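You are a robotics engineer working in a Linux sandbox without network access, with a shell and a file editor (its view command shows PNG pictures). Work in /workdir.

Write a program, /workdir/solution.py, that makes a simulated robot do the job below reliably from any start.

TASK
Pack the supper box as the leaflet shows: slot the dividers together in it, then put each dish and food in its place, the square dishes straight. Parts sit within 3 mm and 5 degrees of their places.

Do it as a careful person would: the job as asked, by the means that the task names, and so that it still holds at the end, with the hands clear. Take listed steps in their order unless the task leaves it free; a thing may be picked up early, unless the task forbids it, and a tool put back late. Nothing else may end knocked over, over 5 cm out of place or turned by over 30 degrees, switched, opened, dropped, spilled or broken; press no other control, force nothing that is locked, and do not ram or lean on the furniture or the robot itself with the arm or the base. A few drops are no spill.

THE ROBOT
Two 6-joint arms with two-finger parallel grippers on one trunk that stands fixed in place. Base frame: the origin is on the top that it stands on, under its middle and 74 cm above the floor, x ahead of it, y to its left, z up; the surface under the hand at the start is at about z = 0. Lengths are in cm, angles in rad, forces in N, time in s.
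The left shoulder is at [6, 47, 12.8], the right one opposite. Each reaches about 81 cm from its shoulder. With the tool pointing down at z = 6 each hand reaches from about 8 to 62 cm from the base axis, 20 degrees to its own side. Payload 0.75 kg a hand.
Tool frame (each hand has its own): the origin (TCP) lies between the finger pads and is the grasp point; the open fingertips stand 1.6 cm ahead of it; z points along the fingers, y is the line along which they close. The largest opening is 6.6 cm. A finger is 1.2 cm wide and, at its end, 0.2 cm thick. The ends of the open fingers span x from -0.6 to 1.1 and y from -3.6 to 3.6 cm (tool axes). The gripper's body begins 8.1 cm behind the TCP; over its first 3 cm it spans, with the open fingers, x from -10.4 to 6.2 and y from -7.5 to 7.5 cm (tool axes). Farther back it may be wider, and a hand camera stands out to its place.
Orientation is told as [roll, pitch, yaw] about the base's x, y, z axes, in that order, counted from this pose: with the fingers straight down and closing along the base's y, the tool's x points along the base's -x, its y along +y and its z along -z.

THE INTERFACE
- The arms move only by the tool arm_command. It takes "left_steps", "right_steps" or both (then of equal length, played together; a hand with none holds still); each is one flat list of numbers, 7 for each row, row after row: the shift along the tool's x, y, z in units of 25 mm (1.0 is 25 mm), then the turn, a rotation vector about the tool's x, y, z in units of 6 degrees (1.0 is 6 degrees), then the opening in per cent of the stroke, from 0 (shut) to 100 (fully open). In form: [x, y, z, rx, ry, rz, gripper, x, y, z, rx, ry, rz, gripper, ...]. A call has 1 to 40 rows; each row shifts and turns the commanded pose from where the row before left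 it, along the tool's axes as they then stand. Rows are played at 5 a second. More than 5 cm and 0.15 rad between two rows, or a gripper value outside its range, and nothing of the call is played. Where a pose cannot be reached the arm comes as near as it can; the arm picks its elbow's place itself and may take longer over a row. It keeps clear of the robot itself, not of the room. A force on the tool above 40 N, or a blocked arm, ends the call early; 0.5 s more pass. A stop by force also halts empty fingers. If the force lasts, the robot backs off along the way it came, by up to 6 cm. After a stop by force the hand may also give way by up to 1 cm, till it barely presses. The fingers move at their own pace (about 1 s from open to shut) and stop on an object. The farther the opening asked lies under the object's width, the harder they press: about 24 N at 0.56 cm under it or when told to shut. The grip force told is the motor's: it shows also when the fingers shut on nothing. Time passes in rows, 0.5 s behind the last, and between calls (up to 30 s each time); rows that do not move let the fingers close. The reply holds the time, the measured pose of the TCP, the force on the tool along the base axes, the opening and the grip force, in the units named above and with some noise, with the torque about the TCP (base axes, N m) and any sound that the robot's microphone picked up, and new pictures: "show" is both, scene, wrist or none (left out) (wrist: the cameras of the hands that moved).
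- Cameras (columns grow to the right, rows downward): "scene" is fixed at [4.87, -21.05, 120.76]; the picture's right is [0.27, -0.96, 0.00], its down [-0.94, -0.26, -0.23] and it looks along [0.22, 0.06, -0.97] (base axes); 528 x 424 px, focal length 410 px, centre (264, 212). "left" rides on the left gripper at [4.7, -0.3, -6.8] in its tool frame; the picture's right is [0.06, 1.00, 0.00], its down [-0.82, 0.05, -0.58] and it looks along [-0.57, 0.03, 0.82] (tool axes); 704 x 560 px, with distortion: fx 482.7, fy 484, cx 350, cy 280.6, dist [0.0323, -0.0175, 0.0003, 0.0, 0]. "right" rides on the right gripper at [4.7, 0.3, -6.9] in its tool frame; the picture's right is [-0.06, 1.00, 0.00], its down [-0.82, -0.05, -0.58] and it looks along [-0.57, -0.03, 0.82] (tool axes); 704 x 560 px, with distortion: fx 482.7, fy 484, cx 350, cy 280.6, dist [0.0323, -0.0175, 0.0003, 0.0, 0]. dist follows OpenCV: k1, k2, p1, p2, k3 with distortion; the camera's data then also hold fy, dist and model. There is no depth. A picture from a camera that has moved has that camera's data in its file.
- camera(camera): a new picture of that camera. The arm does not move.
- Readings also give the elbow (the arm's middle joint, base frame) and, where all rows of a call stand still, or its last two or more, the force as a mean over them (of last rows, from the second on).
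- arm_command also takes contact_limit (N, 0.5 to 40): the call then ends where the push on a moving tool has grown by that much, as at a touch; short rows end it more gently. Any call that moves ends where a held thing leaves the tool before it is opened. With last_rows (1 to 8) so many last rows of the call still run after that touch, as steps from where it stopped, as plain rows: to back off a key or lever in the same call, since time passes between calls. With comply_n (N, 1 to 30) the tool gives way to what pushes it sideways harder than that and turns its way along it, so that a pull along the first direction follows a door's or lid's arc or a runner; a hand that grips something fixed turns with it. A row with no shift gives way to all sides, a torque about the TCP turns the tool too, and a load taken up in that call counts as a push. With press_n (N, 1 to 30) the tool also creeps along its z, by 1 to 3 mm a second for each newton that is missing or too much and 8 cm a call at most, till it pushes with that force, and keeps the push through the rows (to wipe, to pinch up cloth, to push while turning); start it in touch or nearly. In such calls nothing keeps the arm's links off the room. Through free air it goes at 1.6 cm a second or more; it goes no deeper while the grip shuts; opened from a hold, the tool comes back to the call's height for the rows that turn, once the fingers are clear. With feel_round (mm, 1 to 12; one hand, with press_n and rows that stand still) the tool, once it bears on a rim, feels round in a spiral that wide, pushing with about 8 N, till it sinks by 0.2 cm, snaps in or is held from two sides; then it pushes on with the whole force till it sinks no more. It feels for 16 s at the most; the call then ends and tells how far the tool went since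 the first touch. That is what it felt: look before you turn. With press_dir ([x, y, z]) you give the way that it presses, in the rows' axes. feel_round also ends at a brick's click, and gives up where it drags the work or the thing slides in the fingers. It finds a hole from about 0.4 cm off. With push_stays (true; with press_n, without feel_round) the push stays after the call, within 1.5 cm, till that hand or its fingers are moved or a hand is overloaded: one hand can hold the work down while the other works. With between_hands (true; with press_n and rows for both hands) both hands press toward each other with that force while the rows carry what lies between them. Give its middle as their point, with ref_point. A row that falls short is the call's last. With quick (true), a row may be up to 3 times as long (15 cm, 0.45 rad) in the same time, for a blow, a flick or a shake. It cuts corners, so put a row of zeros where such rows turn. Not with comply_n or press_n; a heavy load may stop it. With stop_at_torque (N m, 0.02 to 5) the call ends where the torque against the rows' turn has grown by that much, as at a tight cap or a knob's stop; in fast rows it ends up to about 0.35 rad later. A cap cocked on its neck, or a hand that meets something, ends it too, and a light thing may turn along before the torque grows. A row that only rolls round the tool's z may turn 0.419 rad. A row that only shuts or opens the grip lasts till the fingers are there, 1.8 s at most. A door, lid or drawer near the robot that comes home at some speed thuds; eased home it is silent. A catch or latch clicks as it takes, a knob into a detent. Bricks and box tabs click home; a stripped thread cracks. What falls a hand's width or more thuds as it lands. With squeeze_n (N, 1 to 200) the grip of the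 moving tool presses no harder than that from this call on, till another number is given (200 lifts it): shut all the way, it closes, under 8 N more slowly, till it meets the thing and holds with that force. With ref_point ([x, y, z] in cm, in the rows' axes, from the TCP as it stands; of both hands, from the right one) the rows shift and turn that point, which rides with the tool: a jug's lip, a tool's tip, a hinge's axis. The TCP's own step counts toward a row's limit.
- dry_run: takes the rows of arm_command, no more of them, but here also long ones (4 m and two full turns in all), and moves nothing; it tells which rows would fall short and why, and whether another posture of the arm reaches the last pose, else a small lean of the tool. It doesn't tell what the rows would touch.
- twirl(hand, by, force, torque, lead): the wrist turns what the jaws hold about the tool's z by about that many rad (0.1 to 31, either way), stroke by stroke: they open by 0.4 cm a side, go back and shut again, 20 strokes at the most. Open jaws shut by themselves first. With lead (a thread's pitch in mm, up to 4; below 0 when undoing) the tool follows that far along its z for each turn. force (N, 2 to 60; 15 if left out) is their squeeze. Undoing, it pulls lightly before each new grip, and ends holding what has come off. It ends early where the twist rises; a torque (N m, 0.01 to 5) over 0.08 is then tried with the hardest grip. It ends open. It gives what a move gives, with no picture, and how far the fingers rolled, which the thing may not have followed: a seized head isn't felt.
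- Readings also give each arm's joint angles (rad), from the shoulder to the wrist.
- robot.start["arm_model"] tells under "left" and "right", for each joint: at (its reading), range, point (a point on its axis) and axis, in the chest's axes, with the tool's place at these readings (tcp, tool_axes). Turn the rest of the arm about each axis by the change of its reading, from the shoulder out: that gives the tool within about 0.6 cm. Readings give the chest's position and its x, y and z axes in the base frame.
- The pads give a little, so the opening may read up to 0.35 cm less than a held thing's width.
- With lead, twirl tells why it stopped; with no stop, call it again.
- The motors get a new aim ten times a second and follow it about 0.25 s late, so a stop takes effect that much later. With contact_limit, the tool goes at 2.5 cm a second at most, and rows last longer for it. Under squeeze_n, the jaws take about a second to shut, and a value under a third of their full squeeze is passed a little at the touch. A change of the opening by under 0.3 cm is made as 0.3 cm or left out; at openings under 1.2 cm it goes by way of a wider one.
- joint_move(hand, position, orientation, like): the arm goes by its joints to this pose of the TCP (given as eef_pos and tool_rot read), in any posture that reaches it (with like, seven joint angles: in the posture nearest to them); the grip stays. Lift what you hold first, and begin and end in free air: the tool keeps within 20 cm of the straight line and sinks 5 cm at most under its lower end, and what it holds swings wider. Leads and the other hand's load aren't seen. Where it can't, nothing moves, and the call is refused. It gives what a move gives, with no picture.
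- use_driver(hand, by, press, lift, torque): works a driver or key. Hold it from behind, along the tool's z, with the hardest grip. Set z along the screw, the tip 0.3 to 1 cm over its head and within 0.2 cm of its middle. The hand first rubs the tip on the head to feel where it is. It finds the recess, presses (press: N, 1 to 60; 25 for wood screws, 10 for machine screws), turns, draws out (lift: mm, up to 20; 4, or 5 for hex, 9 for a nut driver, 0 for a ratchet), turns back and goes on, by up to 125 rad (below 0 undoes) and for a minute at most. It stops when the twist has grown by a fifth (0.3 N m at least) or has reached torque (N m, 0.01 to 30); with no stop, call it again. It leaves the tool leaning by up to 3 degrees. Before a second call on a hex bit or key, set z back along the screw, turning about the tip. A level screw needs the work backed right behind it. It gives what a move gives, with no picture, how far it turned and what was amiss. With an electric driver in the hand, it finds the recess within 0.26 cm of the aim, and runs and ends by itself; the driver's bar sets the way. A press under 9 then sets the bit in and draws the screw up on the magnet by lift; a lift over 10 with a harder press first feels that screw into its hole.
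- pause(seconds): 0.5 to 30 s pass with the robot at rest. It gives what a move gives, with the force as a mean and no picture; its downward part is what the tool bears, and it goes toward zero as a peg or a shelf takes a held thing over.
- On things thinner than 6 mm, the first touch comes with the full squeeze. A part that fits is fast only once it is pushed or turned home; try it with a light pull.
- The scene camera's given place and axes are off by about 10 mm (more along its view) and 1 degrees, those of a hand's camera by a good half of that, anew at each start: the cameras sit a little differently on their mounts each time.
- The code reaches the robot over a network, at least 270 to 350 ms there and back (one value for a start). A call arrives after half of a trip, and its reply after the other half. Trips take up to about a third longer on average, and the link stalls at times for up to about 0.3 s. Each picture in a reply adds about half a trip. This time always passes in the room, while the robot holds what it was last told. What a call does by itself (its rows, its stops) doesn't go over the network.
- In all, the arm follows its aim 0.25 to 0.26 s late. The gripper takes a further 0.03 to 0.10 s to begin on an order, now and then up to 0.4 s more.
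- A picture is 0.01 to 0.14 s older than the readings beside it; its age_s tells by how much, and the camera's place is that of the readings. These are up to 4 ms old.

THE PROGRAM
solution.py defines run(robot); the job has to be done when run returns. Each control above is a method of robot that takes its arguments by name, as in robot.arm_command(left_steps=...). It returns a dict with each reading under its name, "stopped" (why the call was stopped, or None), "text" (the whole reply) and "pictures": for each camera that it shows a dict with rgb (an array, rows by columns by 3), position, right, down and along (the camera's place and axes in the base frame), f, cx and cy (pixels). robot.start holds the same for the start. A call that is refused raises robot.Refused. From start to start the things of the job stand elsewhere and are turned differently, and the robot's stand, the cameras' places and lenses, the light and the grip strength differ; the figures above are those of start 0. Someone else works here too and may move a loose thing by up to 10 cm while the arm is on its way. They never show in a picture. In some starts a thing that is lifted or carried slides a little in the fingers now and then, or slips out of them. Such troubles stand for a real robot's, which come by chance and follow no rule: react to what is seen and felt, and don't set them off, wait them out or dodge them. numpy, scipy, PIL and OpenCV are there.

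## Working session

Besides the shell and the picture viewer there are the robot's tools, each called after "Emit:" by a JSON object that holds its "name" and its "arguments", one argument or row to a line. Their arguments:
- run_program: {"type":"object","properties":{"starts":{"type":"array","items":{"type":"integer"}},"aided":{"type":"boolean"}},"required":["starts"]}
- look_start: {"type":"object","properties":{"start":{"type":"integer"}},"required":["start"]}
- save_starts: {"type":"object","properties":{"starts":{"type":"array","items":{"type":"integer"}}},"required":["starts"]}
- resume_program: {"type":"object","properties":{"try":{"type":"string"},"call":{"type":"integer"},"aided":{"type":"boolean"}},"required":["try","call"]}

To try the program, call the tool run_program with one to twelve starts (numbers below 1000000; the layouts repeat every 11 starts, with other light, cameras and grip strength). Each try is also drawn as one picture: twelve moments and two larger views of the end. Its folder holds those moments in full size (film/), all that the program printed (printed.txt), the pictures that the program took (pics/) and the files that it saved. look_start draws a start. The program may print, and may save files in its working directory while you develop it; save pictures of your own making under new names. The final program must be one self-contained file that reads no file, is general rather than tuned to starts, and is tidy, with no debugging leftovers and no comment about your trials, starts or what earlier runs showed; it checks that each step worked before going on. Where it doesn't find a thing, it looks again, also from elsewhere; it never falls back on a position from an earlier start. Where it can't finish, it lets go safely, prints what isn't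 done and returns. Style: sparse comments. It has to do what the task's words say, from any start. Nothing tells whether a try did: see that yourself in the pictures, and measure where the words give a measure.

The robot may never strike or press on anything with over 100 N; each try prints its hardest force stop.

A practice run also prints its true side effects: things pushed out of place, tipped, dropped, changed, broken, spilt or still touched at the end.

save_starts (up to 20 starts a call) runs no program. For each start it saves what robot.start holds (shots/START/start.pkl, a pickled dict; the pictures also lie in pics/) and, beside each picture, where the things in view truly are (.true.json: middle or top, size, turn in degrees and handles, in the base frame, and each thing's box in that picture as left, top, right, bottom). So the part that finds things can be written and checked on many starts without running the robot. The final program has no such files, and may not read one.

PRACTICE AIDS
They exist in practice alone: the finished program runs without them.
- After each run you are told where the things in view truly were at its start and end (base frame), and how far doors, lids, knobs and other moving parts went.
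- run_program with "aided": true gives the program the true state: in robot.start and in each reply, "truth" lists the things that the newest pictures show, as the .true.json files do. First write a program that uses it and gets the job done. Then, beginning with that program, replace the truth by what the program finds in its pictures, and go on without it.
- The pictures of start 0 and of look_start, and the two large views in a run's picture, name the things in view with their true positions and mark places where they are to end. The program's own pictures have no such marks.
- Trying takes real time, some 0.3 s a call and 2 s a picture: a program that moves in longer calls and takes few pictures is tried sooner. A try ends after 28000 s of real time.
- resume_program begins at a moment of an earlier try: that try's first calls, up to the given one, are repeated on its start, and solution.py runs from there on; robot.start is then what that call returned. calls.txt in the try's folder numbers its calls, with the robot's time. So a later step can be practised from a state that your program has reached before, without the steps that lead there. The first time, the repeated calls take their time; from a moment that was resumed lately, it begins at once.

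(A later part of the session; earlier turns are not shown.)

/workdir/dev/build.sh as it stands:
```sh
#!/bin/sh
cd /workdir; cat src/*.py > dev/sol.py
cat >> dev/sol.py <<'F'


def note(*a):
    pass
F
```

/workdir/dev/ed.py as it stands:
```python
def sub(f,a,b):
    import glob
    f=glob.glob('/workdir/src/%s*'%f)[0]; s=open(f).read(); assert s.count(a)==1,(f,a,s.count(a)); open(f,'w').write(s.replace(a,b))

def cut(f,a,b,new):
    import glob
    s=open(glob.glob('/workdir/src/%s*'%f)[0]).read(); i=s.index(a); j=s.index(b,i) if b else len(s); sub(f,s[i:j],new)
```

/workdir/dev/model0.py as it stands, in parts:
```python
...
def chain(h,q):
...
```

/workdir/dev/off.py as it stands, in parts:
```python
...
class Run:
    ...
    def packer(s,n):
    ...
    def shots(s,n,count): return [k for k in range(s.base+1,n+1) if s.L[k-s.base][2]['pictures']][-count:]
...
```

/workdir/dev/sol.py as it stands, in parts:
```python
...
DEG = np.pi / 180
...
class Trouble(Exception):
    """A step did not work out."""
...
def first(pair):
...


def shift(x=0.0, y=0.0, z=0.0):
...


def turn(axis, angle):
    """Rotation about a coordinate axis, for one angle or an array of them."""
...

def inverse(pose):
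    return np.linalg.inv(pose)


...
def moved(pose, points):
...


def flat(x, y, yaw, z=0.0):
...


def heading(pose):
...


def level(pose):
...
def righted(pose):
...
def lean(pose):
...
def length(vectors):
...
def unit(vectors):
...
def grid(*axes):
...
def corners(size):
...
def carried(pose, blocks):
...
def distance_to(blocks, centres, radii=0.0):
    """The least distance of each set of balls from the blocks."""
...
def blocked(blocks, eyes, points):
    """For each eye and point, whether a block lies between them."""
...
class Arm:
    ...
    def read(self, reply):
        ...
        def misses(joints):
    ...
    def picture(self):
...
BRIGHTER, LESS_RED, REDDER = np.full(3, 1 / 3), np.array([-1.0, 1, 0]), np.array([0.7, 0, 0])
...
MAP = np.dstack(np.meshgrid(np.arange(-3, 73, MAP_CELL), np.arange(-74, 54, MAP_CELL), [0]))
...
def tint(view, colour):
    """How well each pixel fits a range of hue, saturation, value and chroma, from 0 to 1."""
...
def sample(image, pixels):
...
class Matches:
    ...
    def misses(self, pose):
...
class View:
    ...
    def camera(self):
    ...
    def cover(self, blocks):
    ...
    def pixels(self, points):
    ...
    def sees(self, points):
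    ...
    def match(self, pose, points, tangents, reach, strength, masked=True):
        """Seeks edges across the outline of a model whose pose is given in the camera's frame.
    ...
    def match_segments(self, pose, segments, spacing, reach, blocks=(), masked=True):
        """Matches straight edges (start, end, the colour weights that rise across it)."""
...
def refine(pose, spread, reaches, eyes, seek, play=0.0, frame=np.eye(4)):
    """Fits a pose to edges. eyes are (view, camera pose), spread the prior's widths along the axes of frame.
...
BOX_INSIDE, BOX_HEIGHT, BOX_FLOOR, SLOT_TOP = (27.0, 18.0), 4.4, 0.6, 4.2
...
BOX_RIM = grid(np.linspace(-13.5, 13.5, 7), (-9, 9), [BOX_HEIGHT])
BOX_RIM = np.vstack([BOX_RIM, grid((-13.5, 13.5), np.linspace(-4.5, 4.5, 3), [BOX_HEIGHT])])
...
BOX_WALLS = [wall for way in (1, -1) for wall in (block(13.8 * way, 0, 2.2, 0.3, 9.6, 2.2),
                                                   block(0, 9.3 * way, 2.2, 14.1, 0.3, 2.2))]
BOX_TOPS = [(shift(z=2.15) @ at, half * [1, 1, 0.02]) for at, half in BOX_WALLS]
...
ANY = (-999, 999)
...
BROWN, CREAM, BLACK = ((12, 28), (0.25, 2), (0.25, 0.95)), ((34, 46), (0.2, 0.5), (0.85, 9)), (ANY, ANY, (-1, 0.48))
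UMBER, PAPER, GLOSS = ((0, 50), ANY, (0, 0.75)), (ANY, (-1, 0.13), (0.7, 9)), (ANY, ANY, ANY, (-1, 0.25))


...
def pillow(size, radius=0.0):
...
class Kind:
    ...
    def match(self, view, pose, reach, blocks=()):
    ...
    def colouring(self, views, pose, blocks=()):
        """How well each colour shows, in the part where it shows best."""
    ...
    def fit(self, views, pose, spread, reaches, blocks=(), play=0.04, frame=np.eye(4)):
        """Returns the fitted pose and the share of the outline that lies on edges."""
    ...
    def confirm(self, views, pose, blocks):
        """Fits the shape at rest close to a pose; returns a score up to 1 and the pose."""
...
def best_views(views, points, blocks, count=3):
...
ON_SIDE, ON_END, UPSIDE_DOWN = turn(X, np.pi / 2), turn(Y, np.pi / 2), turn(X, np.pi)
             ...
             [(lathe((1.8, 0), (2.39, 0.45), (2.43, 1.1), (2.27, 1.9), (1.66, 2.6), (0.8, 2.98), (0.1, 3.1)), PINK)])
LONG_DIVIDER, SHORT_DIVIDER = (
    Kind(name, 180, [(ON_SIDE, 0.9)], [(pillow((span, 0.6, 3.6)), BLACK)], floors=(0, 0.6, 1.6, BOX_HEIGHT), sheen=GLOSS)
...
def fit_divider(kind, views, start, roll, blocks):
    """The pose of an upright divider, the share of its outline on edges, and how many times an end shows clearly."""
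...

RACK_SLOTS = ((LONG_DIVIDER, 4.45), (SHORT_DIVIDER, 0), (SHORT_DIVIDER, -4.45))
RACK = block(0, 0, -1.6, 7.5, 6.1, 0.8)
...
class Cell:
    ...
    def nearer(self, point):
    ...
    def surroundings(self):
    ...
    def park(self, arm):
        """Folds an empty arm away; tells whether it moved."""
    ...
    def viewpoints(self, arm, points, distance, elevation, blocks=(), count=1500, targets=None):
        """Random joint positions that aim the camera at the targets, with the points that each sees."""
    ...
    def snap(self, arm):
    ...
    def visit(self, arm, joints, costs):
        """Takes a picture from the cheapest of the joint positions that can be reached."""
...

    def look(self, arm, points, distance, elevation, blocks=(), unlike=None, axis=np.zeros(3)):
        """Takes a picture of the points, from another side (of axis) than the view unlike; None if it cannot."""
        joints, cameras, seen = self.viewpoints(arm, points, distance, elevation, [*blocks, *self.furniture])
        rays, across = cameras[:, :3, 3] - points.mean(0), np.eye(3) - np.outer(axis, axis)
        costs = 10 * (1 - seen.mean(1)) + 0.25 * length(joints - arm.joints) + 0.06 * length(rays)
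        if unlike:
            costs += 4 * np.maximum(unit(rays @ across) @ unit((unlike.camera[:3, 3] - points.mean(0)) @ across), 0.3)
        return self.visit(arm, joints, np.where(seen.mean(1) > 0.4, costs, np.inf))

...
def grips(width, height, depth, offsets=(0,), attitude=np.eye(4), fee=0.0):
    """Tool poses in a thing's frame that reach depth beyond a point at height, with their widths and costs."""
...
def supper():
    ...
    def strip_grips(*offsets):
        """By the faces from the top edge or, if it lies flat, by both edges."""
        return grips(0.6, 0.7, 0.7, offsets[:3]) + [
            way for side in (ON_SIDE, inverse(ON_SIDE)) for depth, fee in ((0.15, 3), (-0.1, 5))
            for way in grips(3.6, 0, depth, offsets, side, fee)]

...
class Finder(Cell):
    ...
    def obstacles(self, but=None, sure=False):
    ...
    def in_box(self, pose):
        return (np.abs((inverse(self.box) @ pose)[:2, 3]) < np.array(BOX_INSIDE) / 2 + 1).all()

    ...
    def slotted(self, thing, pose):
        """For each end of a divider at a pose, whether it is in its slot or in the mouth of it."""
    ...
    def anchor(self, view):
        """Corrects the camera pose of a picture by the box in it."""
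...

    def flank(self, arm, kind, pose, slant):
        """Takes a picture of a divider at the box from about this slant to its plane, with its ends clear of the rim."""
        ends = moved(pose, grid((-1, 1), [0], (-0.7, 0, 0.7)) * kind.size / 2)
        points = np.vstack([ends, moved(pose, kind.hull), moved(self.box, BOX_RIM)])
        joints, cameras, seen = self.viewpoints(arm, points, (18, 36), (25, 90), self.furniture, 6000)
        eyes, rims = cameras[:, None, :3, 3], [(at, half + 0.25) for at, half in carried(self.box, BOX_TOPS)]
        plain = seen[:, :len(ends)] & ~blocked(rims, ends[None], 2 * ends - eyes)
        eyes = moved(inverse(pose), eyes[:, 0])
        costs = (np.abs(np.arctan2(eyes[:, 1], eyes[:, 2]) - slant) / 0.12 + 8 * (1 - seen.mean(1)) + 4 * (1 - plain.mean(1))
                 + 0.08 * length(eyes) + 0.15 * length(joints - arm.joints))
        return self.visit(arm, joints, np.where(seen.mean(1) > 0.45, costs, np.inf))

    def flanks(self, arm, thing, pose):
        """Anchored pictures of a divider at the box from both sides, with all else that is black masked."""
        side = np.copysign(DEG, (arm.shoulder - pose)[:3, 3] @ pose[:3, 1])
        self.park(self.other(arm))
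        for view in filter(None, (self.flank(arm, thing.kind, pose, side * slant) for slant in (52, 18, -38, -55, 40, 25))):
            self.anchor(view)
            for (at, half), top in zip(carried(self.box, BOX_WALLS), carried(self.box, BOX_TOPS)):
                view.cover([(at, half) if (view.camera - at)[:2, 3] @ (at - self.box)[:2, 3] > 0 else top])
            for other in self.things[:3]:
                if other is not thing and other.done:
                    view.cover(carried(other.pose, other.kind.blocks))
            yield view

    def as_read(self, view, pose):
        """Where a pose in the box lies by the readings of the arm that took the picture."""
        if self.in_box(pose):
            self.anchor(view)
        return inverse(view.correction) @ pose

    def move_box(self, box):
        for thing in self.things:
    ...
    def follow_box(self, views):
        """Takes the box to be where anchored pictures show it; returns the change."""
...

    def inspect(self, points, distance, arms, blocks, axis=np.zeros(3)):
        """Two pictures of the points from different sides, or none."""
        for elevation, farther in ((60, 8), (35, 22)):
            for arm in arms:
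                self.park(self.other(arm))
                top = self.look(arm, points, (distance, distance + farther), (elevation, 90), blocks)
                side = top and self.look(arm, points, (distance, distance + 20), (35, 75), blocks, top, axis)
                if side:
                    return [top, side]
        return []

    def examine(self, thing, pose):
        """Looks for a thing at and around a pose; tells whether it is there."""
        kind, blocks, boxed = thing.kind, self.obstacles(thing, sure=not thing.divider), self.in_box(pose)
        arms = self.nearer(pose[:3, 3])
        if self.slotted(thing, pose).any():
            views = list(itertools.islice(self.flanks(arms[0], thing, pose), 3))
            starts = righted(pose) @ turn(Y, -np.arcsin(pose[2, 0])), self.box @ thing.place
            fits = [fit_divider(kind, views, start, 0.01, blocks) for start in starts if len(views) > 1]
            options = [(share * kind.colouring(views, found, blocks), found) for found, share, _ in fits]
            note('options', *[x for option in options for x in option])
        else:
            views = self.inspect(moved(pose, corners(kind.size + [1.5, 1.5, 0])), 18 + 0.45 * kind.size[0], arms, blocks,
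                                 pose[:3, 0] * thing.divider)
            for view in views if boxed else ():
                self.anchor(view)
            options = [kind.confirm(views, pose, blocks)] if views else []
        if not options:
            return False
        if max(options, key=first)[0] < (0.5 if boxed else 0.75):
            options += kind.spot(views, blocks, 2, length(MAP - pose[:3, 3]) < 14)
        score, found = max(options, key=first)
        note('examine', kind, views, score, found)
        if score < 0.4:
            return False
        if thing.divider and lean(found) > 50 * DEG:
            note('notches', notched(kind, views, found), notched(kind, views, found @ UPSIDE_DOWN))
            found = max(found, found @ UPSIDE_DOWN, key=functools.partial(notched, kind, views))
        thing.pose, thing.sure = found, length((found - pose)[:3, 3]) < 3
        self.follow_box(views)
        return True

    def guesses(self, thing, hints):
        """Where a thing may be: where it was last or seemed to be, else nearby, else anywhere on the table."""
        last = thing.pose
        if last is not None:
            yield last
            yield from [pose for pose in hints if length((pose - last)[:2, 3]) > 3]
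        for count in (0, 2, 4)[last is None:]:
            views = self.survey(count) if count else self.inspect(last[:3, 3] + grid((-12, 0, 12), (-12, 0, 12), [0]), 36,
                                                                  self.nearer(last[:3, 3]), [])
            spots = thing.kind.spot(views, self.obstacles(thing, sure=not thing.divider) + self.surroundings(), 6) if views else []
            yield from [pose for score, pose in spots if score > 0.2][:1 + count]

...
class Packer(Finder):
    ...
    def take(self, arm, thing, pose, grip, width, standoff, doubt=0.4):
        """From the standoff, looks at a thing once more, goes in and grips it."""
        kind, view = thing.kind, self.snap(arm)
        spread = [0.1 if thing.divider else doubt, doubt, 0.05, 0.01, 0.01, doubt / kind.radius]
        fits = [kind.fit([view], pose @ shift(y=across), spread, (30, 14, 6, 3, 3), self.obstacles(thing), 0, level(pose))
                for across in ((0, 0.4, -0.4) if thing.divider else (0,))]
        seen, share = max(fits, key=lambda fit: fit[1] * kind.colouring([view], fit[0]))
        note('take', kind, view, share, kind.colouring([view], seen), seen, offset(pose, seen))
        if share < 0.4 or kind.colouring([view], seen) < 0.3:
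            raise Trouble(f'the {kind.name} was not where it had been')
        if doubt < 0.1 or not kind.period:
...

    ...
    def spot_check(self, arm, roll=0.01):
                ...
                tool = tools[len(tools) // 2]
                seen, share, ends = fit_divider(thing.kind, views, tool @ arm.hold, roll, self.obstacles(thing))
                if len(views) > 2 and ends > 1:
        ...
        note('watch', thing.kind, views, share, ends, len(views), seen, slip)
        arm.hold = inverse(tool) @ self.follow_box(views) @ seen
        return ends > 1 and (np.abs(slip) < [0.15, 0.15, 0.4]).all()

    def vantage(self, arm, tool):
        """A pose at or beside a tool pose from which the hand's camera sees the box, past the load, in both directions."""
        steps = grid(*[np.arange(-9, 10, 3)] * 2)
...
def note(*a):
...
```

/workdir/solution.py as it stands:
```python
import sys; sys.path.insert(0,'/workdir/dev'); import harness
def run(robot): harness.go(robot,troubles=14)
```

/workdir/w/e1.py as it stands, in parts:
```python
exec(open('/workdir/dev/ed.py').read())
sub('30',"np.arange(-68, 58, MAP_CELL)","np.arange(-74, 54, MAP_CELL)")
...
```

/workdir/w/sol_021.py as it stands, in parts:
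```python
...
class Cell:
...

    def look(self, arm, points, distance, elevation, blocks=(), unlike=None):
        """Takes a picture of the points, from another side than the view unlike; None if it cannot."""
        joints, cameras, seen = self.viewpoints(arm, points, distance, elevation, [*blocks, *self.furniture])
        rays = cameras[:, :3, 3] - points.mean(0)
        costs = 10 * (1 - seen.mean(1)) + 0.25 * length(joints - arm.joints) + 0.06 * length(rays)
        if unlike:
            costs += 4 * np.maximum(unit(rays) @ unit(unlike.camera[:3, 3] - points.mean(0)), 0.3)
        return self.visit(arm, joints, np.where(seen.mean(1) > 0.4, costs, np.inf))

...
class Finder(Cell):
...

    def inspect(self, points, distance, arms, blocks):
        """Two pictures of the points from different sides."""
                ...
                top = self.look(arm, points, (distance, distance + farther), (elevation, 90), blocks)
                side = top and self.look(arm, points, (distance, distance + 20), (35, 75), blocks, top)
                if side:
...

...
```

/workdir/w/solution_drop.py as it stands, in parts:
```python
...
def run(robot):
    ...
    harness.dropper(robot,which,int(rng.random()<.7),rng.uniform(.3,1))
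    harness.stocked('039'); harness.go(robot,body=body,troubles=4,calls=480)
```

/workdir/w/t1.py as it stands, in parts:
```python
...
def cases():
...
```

View /workdir/w/t1.jpg

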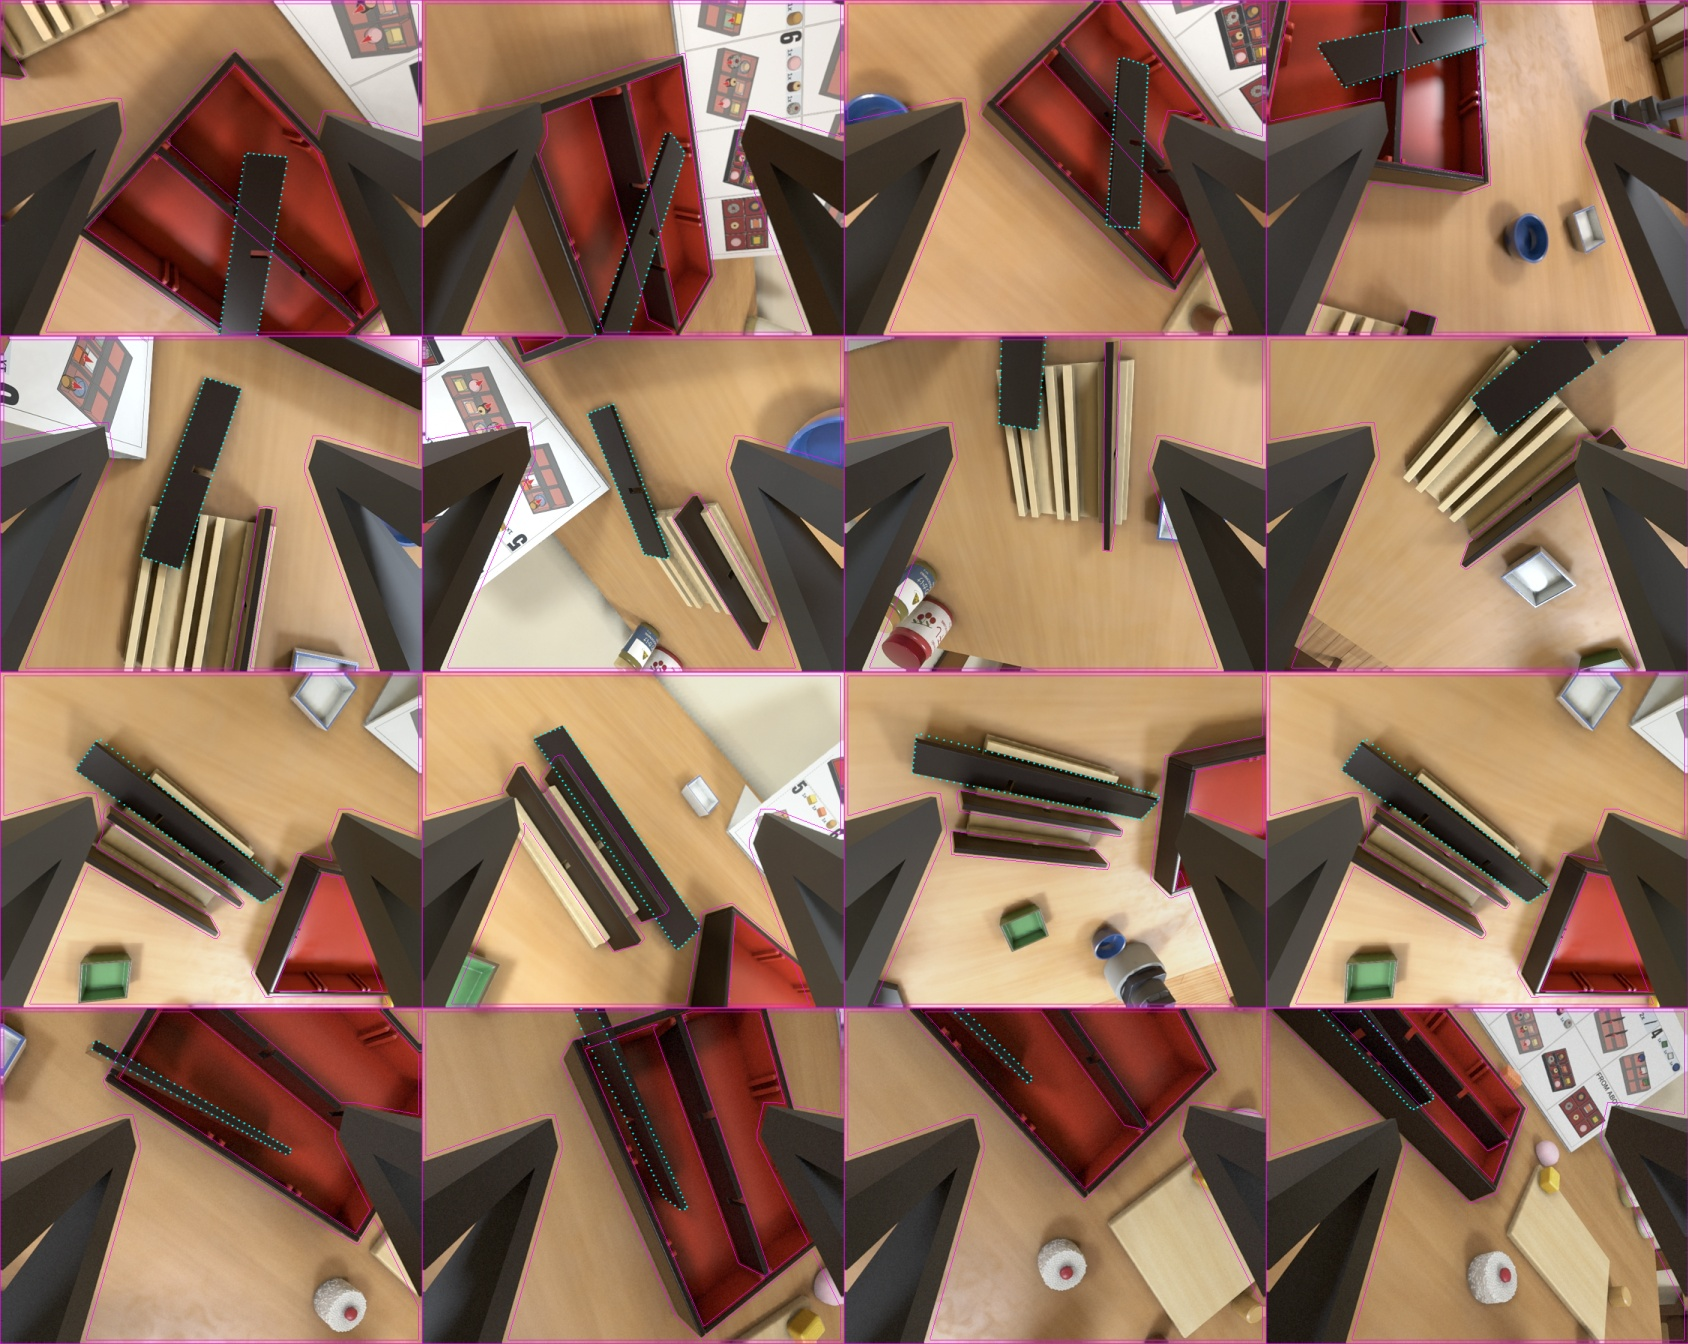

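```bash
cd /workdir; cat > w/e2.py <<'E'
exec(open('/workdir/dev/ed.py').read())
sub('10','''def inverse(pose):''','''def jumbled(poses, spread, random):
    """The poses, each shifted and turned at random along its own axes."""
    steps = random.normal(size=(len(poses), 6)) * spread
    poses = poses @ turn(Z, steps[:, 5]) @ turn(Y, steps[:, 4]) @ turn(X, steps[:, 3])
    poses[:, :3, 3] = moved(poses, steps[:, None, :3])[:, 0]
    return poses


def inverse(pose):''')
sub('50',"""UMBER, PAPER, GLOSS = ((0, 50), ANY, (0, 0.75)), (ANY, (-1, 0.13), (0.7, 9)), (ANY, ANY, ANY, (-1, 0.25))
""","""UMBER, PAPER = ((0, 50), ANY, (0, 0.75)), (ANY, (-1, 0.13), (0.7, 9))
GLOSS, DULL = (ANY, ANY, ANY, (-1, 0.25)), (ANY, ANY, (-1, 0.9), (-1, 0.19))
""")
cut('50',"LONG_DIVIDER, SHORT_DIVIDER = (","RACK_SLOTS =",'''

class Divider(Kind):
    """A glossy black strip with notches. It is sought in pictures in which all else that is black is masked."""

    def __init__(self, name, span, notches):
        super().__init__(name, 180, [], [(pillow((span, 0.6, 3.6)), BLACK)], sheen=GLOSS)
        self.notches, self.random = notches, np.random.default_rng(0)

    def match_upright(self, view, pose, reach, blocks):
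        """Matches the edges that the gloss does not blur: the far one on top, and those of the near face."""
        eye, (x, y, z) = inverse(pose)[:3, 3], self.size / 2
        side, slant = 1 if eye[1] > 0 else -1, np.arctan2(abs(eye[1]), eye[2])
        edges = [((0.3 - x, -y, z), (x - 0.3, -y, z), -LESS_RED)]
        if slant < 4 * DEG:
            edges.append(((x - 0.3, y, z), (0.3 - x, y, z), -LESS_RED))
        if slant > 15 * DEG:
            edges.append(((x - 0.8, y, -z), (0.8 - x, y, -z), REDDER))
            edges += [((way * x, y, way * z), (way * x, y, -way * z), REDDER) for way in (1, -1) if way * eye[0] < x + 0.5] * 3
        segments = [(*(np.array([start, end]) * [1, side, 1])[::-side], weights) for start, end, weights in edges]
        return view.match_segments(pose, segments, 0.3, reach, carried(inverse(view.camera @ pose), blocks))

    def fit_upright(self, views, start, roll, blocks):
        """The pose over the box, the share of the outline on edges, and how many times an end shows clearly."""
        pose, share, matches = refine(start, [0.6, 0.4, 0.4, roll, 0.06, 0.03], (25, 12, 6, 3, 3),
                                      [(view, view.camera) for view in views],
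                                      functools.partial(self.match_upright, blocks=blocks), 0.02, level(start))
        ends = [match.points[np.abs(match.misses(inverse(view.camera) @ pose)) < 2, 0] for view, match in zip(views, matches)]
        return pose, share, sum((way * along > self.size[0] / 2 - 0.01).sum() > 11 for along in ends for way in (1, -1))

    def notched(self, views, pose):
        """How much lighter than their surround the notches are, with a bonus for standing the right way up."""
        points = moved(pose, self.notches[:, None] + grid(np.linspace(-1.2, 1.2, 13), [0], [0]))
        lines = np.vstack([sample(view.rgb[..., 0], view.pixels(points)) * view.sees(points).all(1)[:, None] for view in views])
        note('notches', (lines[:, 4:-4].max(1) - np.maximum(lines[:, 0], lines[:, -1]).astype(float)).mean(), pose[2, 2])
        return (lines[:, 4:-4].max(1) - np.maximum(lines[:, 0], lines[:, -1]).astype(float)).mean() + 2 * pose[2, 2]

    def spot(self, views, blocks, count, within=True):
        """Scores and poses, in any attitude, at which it covers the most black, the best first."""
        charts = [(tint(view, DULL) + tint(view, GLOSS) - 1) * (view.hidden == 0) for view in views]
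        eyes = np.array([view.camera[:3, 3] for view in views])
        face = grid(np.linspace(-0.48, 0.48, 15), [0], (-0.42, 0, 0.42)) * self.size

        def black(points):
            return np.array([sample(chart, view.pixels(points)) for view, chart in zip(views, charts)])

        def worth(poses):
            areas, points = np.abs(unit(moved(inverse(poses), eyes))) @ [0, 1, 0.17], moved(poses, face)
            return (black(points).mean(-1) * areas.T).sum(0) + np.minimum(points[..., 2].min(1), 0)

        layers = [MAP + [0, 0, z] for z in (0.4, 1.6, 3, 4.6)]
        odds = np.array([np.maximum(black(layer).sum(0), 0.01) ** 4 * within for layer in layers]).ravel()
        points, found = np.reshape(layers, (-1, 3)), []
        odds[distance_to(blocks, points[:, None]) < 0] = 0
        for _ in range(count):
            seeds = np.array([shift(*point) for point in self.random.choice(points, 200, p=odds / odds.sum())])
            poses = jumbled(np.repeat(seeds, 30, 0), [0, 0, 0, 3, 0.1, 3], self.random)
            for k in range(30):
                poses = poses[np.argsort(-worth(poses))[:max(250 - 20 * k, 30)]]
                spread = np.array([2.5, 0.8, 0.8, 0.5, 0.08, 0.08]) * 0.9 ** k
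                poses = np.vstack([poses, jumbled(np.repeat(poses, 8, 0), spread, self.random)])
            odds[distance_to(carried(poses[0], self.blocks), points[:, None]) < 3] *= 1e-9
            chosen = best_views(views, moved(poses[0], face), blocks, 4)
            if len(chosen) > 1:
                pose, _ = self.fit(chosen, poses[0], [1, 0.5, 0.5, 0.25, 0.04, 0.04], (12, 9, 5, 3), blocks, frame=poses[0])
                score, pose = self.confirm(chosen, pose, blocks)
                found.append((score, max(pose, pose @ UPSIDE_DOWN, key=functools.partial(self.notched, chosen))))
        return sorted(found, key=first, reverse=True)


LONG_DIVIDER = Divider('long divider', 26.8, grid((-4.6, 4.6), [0], (0.5, 0.9, 1.3)))
SHORT_DIVIDER = Divider('short divider', 17.8, grid([0], [0], (-0.5, -0.9, -1.3)))
''')
cut('70',"    def flank(self","    def as_read",'''    def flank(self, arm, kind, pose, slant):
        """Takes a picture of a divider from about this slant to its plane, with its ends clear of the box's rim."""
        ends = moved(pose, grid((-1, 1), [0], (-0.7, 0, 0.7)) * kind.size / 2)
        points = np.vstack([ends, moved(pose, kind.hull)] + [moved(self.box, BOX_RIM)] * self.in_box(pose))
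        joints, cameras, seen = self.viewpoints(arm, points, (18, 36), (25, 90), self.furniture, 6000)
        eyes, rims = cameras[:, None, :3, 3], [(at, half + 0.25) for at, half in carried(self.box, BOX_TOPS)]
        plain = seen[:, :len(ends)] & ~blocked(rims, ends[None], 2 * ends - eyes)
        eyes = moved(inverse(righted(pose)), eyes[:, 0])
        costs = (np.abs(np.arctan2(eyes[:, 1], eyes[:, 2]) - slant) / 0.12 + 8 * (1 - seen.mean(1)) + 4 * (1 - plain.mean(1))
                 + 0.08 * length(eyes) + 0.15 * length(joints - arm.joints))
        return self.visit(arm, joints, np.where(seen.mean(1) > 0.45, costs, np.inf))

    def flanks(self, arm, thing, pose):
        """Pictures of a divider from both sides, masked and, at the box, anchored."""
        side = np.copysign(DEG, (arm.shoulder - pose)[:3, 3] @ righted(pose)[:3, 1])
        self.park(self.other(arm))
        for view in filter(None, (self.flank(arm, thing.kind, pose, side * slant) for slant in (52, 18, -38, -55, 40, 25))):
            if self.in_box(pose):
                self.anchor(view)
            yield self.masked(view, thing)

    def masked(self, view, thing):
        """If the thing is a divider, hides the other dividers and the black of the box in a picture."""
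        if thing.divider:
            for (at, half), top in zip(carried(self.box, BOX_WALLS), carried(self.box, BOX_TOPS)):
                view.cover([(at, half) if (view.camera - at)[:2, 3] @ (at - self.box)[:2, 3] > 0 else top])
            for other in self.things[:3]:
                if other is not thing and other.pose is not None:
                    view.cover(carried(other.pose, other.kind.blocks))
        return view

''')
sub('70',"return (np.abs((inverse(self.box) @ pose)[:2, 3]) < np.array(BOX_INSIDE) / 2 + 1).all()","return bool((np.abs((inverse(self.box) @ pose)[:2, 3]) < np.array(BOX_INSIDE) / 2 + 1).all())")
cut('70',"    def examine(self","    def guesses",'''    def examine(self, thing, pose):
        """Looks for a thing at and around a pose; tells whether it is there."""
        kind, blocks, boxed = thing.kind, self.obstacles(thing, sure=not thing.divider), self.in_box(pose)
        arms = self.nearer(pose[:3, 3])
        if thing.divider:
            views = list(itertools.islice(itertools.chain(*[self.flanks(arm, thing, pose) for arm in arms]), 3))
        else:
            views = self.inspect(moved(pose, corners(kind.size + [1.5, 1.5, 0])), 18 + 0.45 * kind.size[0], arms, blocks)
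            for view in views if boxed else ():
                self.anchor(view)
        if len(views) < 2:
            return False
        options = [kind.confirm(views, pose, blocks)]
        if self.slotted(thing, pose).any():
            starts = righted(pose) @ turn(Y, -np.arcsin(pose[2, 0])), self.box @ thing.place
            fits = [kind.fit_upright(views, start, 0.01, blocks) for start in starts]
            options = [(share * kind.colouring(views, found, blocks), found) for found, share, _ in fits]
        doubtful = thing.divider and lean(pose) > 5 * DEG and not self.slotted(thing, pose).any()
        if doubtful or max(options, key=first)[0] < (0.5 if boxed else 0.75):
            options = options[doubtful:] + kind.spot(views, blocks, 2, length(MAP - pose[:3, 3]) < 14)
        score, found = max(options or [(0, pose)], key=first)
        note('examine', kind, views, score, found)
        if score < (0.4 if boxed else 0.5):
            return False
        thing.pose, thing.sure = found, length((found - pose)[:3, 3]) < 3
        self.follow_box(views)
        return True

''')
sub('70',"""            spots = thing.kind.spot(views, self.obstacles(thing, sure=not thing.divider) + self.surroundings(), 6) if views else []
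""","""            blocks = self.obstacles(thing, sure=not thing.divider) + self.surroundings()
            spots = thing.kind.spot([self.masked(view, thing) for view in views], blocks, 6) if views else []
""")
sub('70',"def inspect(self, points, distance, arms, blocks, axis=np.zeros(3)):","def inspect(self, points, distance, arms, blocks):")
sub('70',"(35, 75), blocks, top, axis)","(35, 75), blocks, top)")
cut('60',"    def look(self","        return self.visit(arm, joints, np.where(seen.mean(1) > 0.4",'''    def look(self, arm, points, distance, elevation, blocks=(), unlike=None):
        """Takes a picture of the points, from another side than the view unlike; None if it cannot."""
        joints, cameras, seen = self.viewpoints(arm, points, distance, elevation, [*blocks, *self.furniture])
        rays = cameras[:, :3, 3] - points.mean(0)
        costs = 10 * (1 - seen.mean(1)) + 0.25 * length(joints - arm.joints) + 0.06 * length(rays)
        if unlike:
            costs += 4 * np.maximum(unit(rays) @ unit(unlike.camera[:3, 3] - points.mean(0)), 0.3)
''')
sub('80',"fit_divider(thing.kind, views, tool @ arm.hold","thing.kind.fit_upright(views, tool @ arm.hold")
sub('80',"kind, view = thing.kind, self.snap(arm)\n","kind, view = thing.kind, self.masked(self.snap(arm), thing)\n")
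sub('70','''        """By the faces from the top edge or, if it lies flat, by both edges."""
        return grips(0.6, 0.7, 0.7, offsets[:3]) + [''','''        """By the faces from either edge or, if it lies flat, by both edges."""
        return grips(0.6, 0.7, 0.7, offsets[:3]) + grips(0.6, 0.7, 0.7, offsets[1:3], UPSIDE_DOWN, 6) + [''')
E
python3 w/e2.py; sh dev/build.sh; cat > w/t2.py <<'E'
exec(open('/workdir/w/t1.py').read().split("if __name__")[0])
for d,R,p,t,S,T in cases():
    V_=[R.view(p,k) for k in S[:4]]; V_=[p.masked(v,t) for v in V_ if v.camera[2,3]>14]
    N=[]; sol.note=lambda *a:N.append(a[1:]) if a[0]=='notches' else None
    t0=time.time(); F=t.kind.spot(V_,p.obstacles(t)+p.surroundings(),3); t1=time.time()-t0
    print(d[-7:],len(V_),'%.1fs'%t1,['%.2f %s y%.0f t%.0f'%(s,q[:3,3],heading(q)/DEG,lean(q)/DEG) for s,q in F[:1]],[round(s,2) for s,q in F[1:]],T and (T['centre'],T['yaw'],T['tilt']),np.array(N[:2]).ravel())
E
python3 w/t2.py
```

```text
start55 2 1.5s ['0.89 [41.31  8.1   3.78] y-88 t89'] [np.float64(0.88), np.float64(0.88)] ([41.5, 8.1, 3.8], -89.0, 86) [38.08  0.02  0.08 -0.02]
start56 4 2.0s ['0.84 [41.01  2.53  4.49] y-143 t87'] [np.float64(0.83), np.float64(0.83)] ([40.3, 2.5, 4.5], 37.0, 89) [-1.92 -0.05  0.    0.05]
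start57 2 1.4s ['0.71 [43.24 16.84  2.65] y72 t4'] [np.float64(0.19)] ([43.2, 16.2, 2.4], -109.0, 0) [ 0.5   1.    3.17 -1.  ]
start58 2 1.3s ['0.98 [52.1  16.48  2.44] y84 t1'] [np.float64(0.16)] ([52.1, 16.0, 2.4], -96.0, 0) [51.5   1.   -2.42 -1.  ]
start59 4 1.7s ['0.94 [44.69  9.17  1.37] y-102 t91'] [np.float64(0.94), np.float64(0.94)] ([44.9, 9.2, 1.4], -101.0, 90) [-0.83  0.02 23.67 -0.02]
start60 3 1.8s ['0.75 [36.16 16.17  1.77] y73 t106'] [np.float64(0.75)] ([36.0, 16.2, 1.7], -107.0, 120) [ 3.78 -0.28 -0.22  0.28]
start61 4 1.7s ['0.69 [27.22 -0.26  3.69] y-75 t13'] [] ([27.2, -0.4, 4.6], -74.0, 15) [15.83  0.98  0.67 -0.98]
start62 4 1.7s ['0.79 [46.25 -0.63  0.3 ] y82 t88'] [] ([46.7, -0.8, 0.3], -98.0, 90) [13.38  0.04 -0.46 -0.04]
start63 4 1.6s ['0.86 [25.88  7.93  4.46] y1 t9'] [] ([25.6, 7.9, 4.5], -179.0, 9) [28.67  0.99  0.38 -0.99]
start64 4 1.9s ['0.90 [37.86 18.09  2.69] y34 t107'] [np.float64(0.89), np.float64(0.89)] ([38.0, 17.6, 2.8], 34.0, 105) [48.46 -0.3   0.12  0.3 ]
start65 2 1.2s ['0.94 [39.41 17.55  2.39] y-105 t0'] [] ([39.1, 17.7, 2.4], -105.0, 0) [25.17  1.    0.83 -1.  ]
start69 1 1.0s [] [] ([52.1, 16.1, 2.4], -97.0, 0) []
```

```bash
cd /workdir; cat > w/e3.py <<'E'
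exec(open('/workdir/dev/ed.py').read())
cut('50',"    def notched(self","    def spot(self, views, blocks, count, within=True):\n        \"\"\"Scores and poses, in any",'''    def notched(self, views, pose):
        """How much lighter than their surround the notches are, with a bonus for standing the right way up."""
        points = moved(pose, self.notches[:, None] + grid(np.linspace(-1.2, 1.2, 13), [0], [0]))
        lines = np.float32([sample(view.rgb[..., 0], view.pixels(points)) for view in views])
        return np.maximum(lines[..., 4:-4].max(-1) - lines[..., [0, 1, -2, -1]].max(-1), 0).mean() + 3 * pose[2, 2]

''')
E
python3 w/e3.py; sh dev/build.sh; cat > w/t3.py <<'E'
exec(open('/workdir/w/t1.py').read().split("if __name__")[0])
for d,R,p,t,S,T in cases():
    V_=[R.view(p,k) for k in S[:4]]; V_=[p.masked(v,t) for v in V_ if v.camera[2,3]>14]
    F=t.kind.spot(V_,p.obstacles(t)+p.surroundings(),1)
    for s,q in F: print(d[-2:],'t%.0f/%d %.1f %.1f'%(lean(q)/DEG,T['tilt'],t.kind.notched(V_,q),t.kind.notched(V_,q@UPSIDE_DOWN)),end='; ')
print()
for s in range(66,77):
    R=Run('050_start%d'%s); out=[]
    for l in open(R.dir+'/log.txt'):
        if ' watch ' in l and 'divider' in l and '] [' in l and len(l.split('<')[0].split())>8:
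            n=int(l.split()[0]); cnt=int(l.split('<')[0].split()[-1]); p=R.packer(n); kind=LONG_DIVIDER if 'long' in l else SHORT_DIVIDER
            V_=[R.view(p,k) for k in R.shots(n,cnt)]; w=l.split('<')[1].split('>')[0].split(); q=flat(float(w[0]),float(w[1]),float(w[3][1:])*DEG,float(w[2]))
            out.append('%.0f/%.0f'%(kind.notched(V_,q),kind.notched(V_,q@UPSIDE_DOWN)))
    print(s,*out)
E
python3 w/t3.py
```

```text
55 t89/86 58.1 0.2; 56 t87/89 37.0 0.0; 57 t4/0 4.2 -1.0; 58 t1/0 55.7 -2.3; 59 t91/90 26.9 0.1; 60 t106/120 3.6 1.1; 61 t12/15 23.3 1.4; 62 t88/90 16.2 0.2; 63 t9/9 31.3 -2.5; 64 t107/105 47.1 1.2; 65 t0/0 27.5 -1.8; 
66 12/-2 4/-2 20/-2 4/-0 5/-3 3/-3 15/-2 14/-2 17/-3 11/-3 15/-3 13/-3 24/-2
67 24/-3 9/-3 11/-3 17/-3 39/-3 33/-2 13/0 6/-3 27/-2
68 50/-3 23/-3 12/-3 5/-3 24/-2 10/-0 63/-1 5/-3 16/-0 65/0
69 18/-3 5/-2 12/-3 10/-2 4/-3 7/-2 55/-1 50/-1 28/-0 18/-3 19/-2 55/-3
70 25/-3 13/-3 11/-3 9/-3 23/-2 13/-2 34/2 22/-2 12/-3 35/-3
71 10/-2 3/-3 8/-2 5/-3 3/-3 7/-3 14/-2 6/-3 46/-3 77/-2 10/-3 36/-2 72/-1
72 13/-2 6/-3 17/-3 5/6 7/-3 26/-3 19/-2 19/-3 32/-3 8/-2 29/-3 23/-3
73 16/-3 10/-2 19/-2 8/-3 18/-3 5/-3 14/-3 26/-2 10/-3 14/-3 27/-3
74 29/-2 15/-3 14/-3 8/0 5/-3 3/-3 3/-3 5/-3 12/-3
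75 26/-1 11/-2 11/-2 15/-1 16/1 25/-2 5/-3 10/-3 35/-2
76 5/-2 6/-3 5/-2 5/-2 10/-3 5/-2 5/-2 5/-1 6/2 5/-3 6/-1 20/-1 14/2
```

```bash
cd /workdir; cat > w/e4.py <<'E'
exec(open('/workdir/dev/ed.py').read())
sub('80',"""        arm.hold = inverse(tool) @ self.follow_box(views) @ seen
""","""        arm.hold = inverse(tool) @ self.follow_box(views) @ seen
        if thing.kind.notched(views, seen @ UPSIDE_DOWN) > thing.kind.notched(views, seen) + 8:
            arm.hold = arm.hold @ UPSIDE_DOWN
            raise Trouble(f'the {thing.kind.name} is upside down')
""")
E
python3 w/e4.py; sh dev/build.sh; sed -e "s/stocked('039')/stocked('050')/" w/solution_drop.py > solution.py; cat solution.py
```

```text
import sys; sys.path.insert(0,'/workdir/dev'); import harness, numpy as np
def run(robot):
    rng=np.random.default_rng(int(robot.start['pictures']['scene']['rgb'].sum())+1); which=int(rng.integers(2))
    def body(p):
        p.take_stock()
        for t in p.things[:which+1]: p.pack(t)
    harness.dropper(robot,which,int(rng.random()<.7),rng.uniform(.3,1))
    harness.stocked('050'); harness.go(robot,body=body,troubles=4,calls=480)
```

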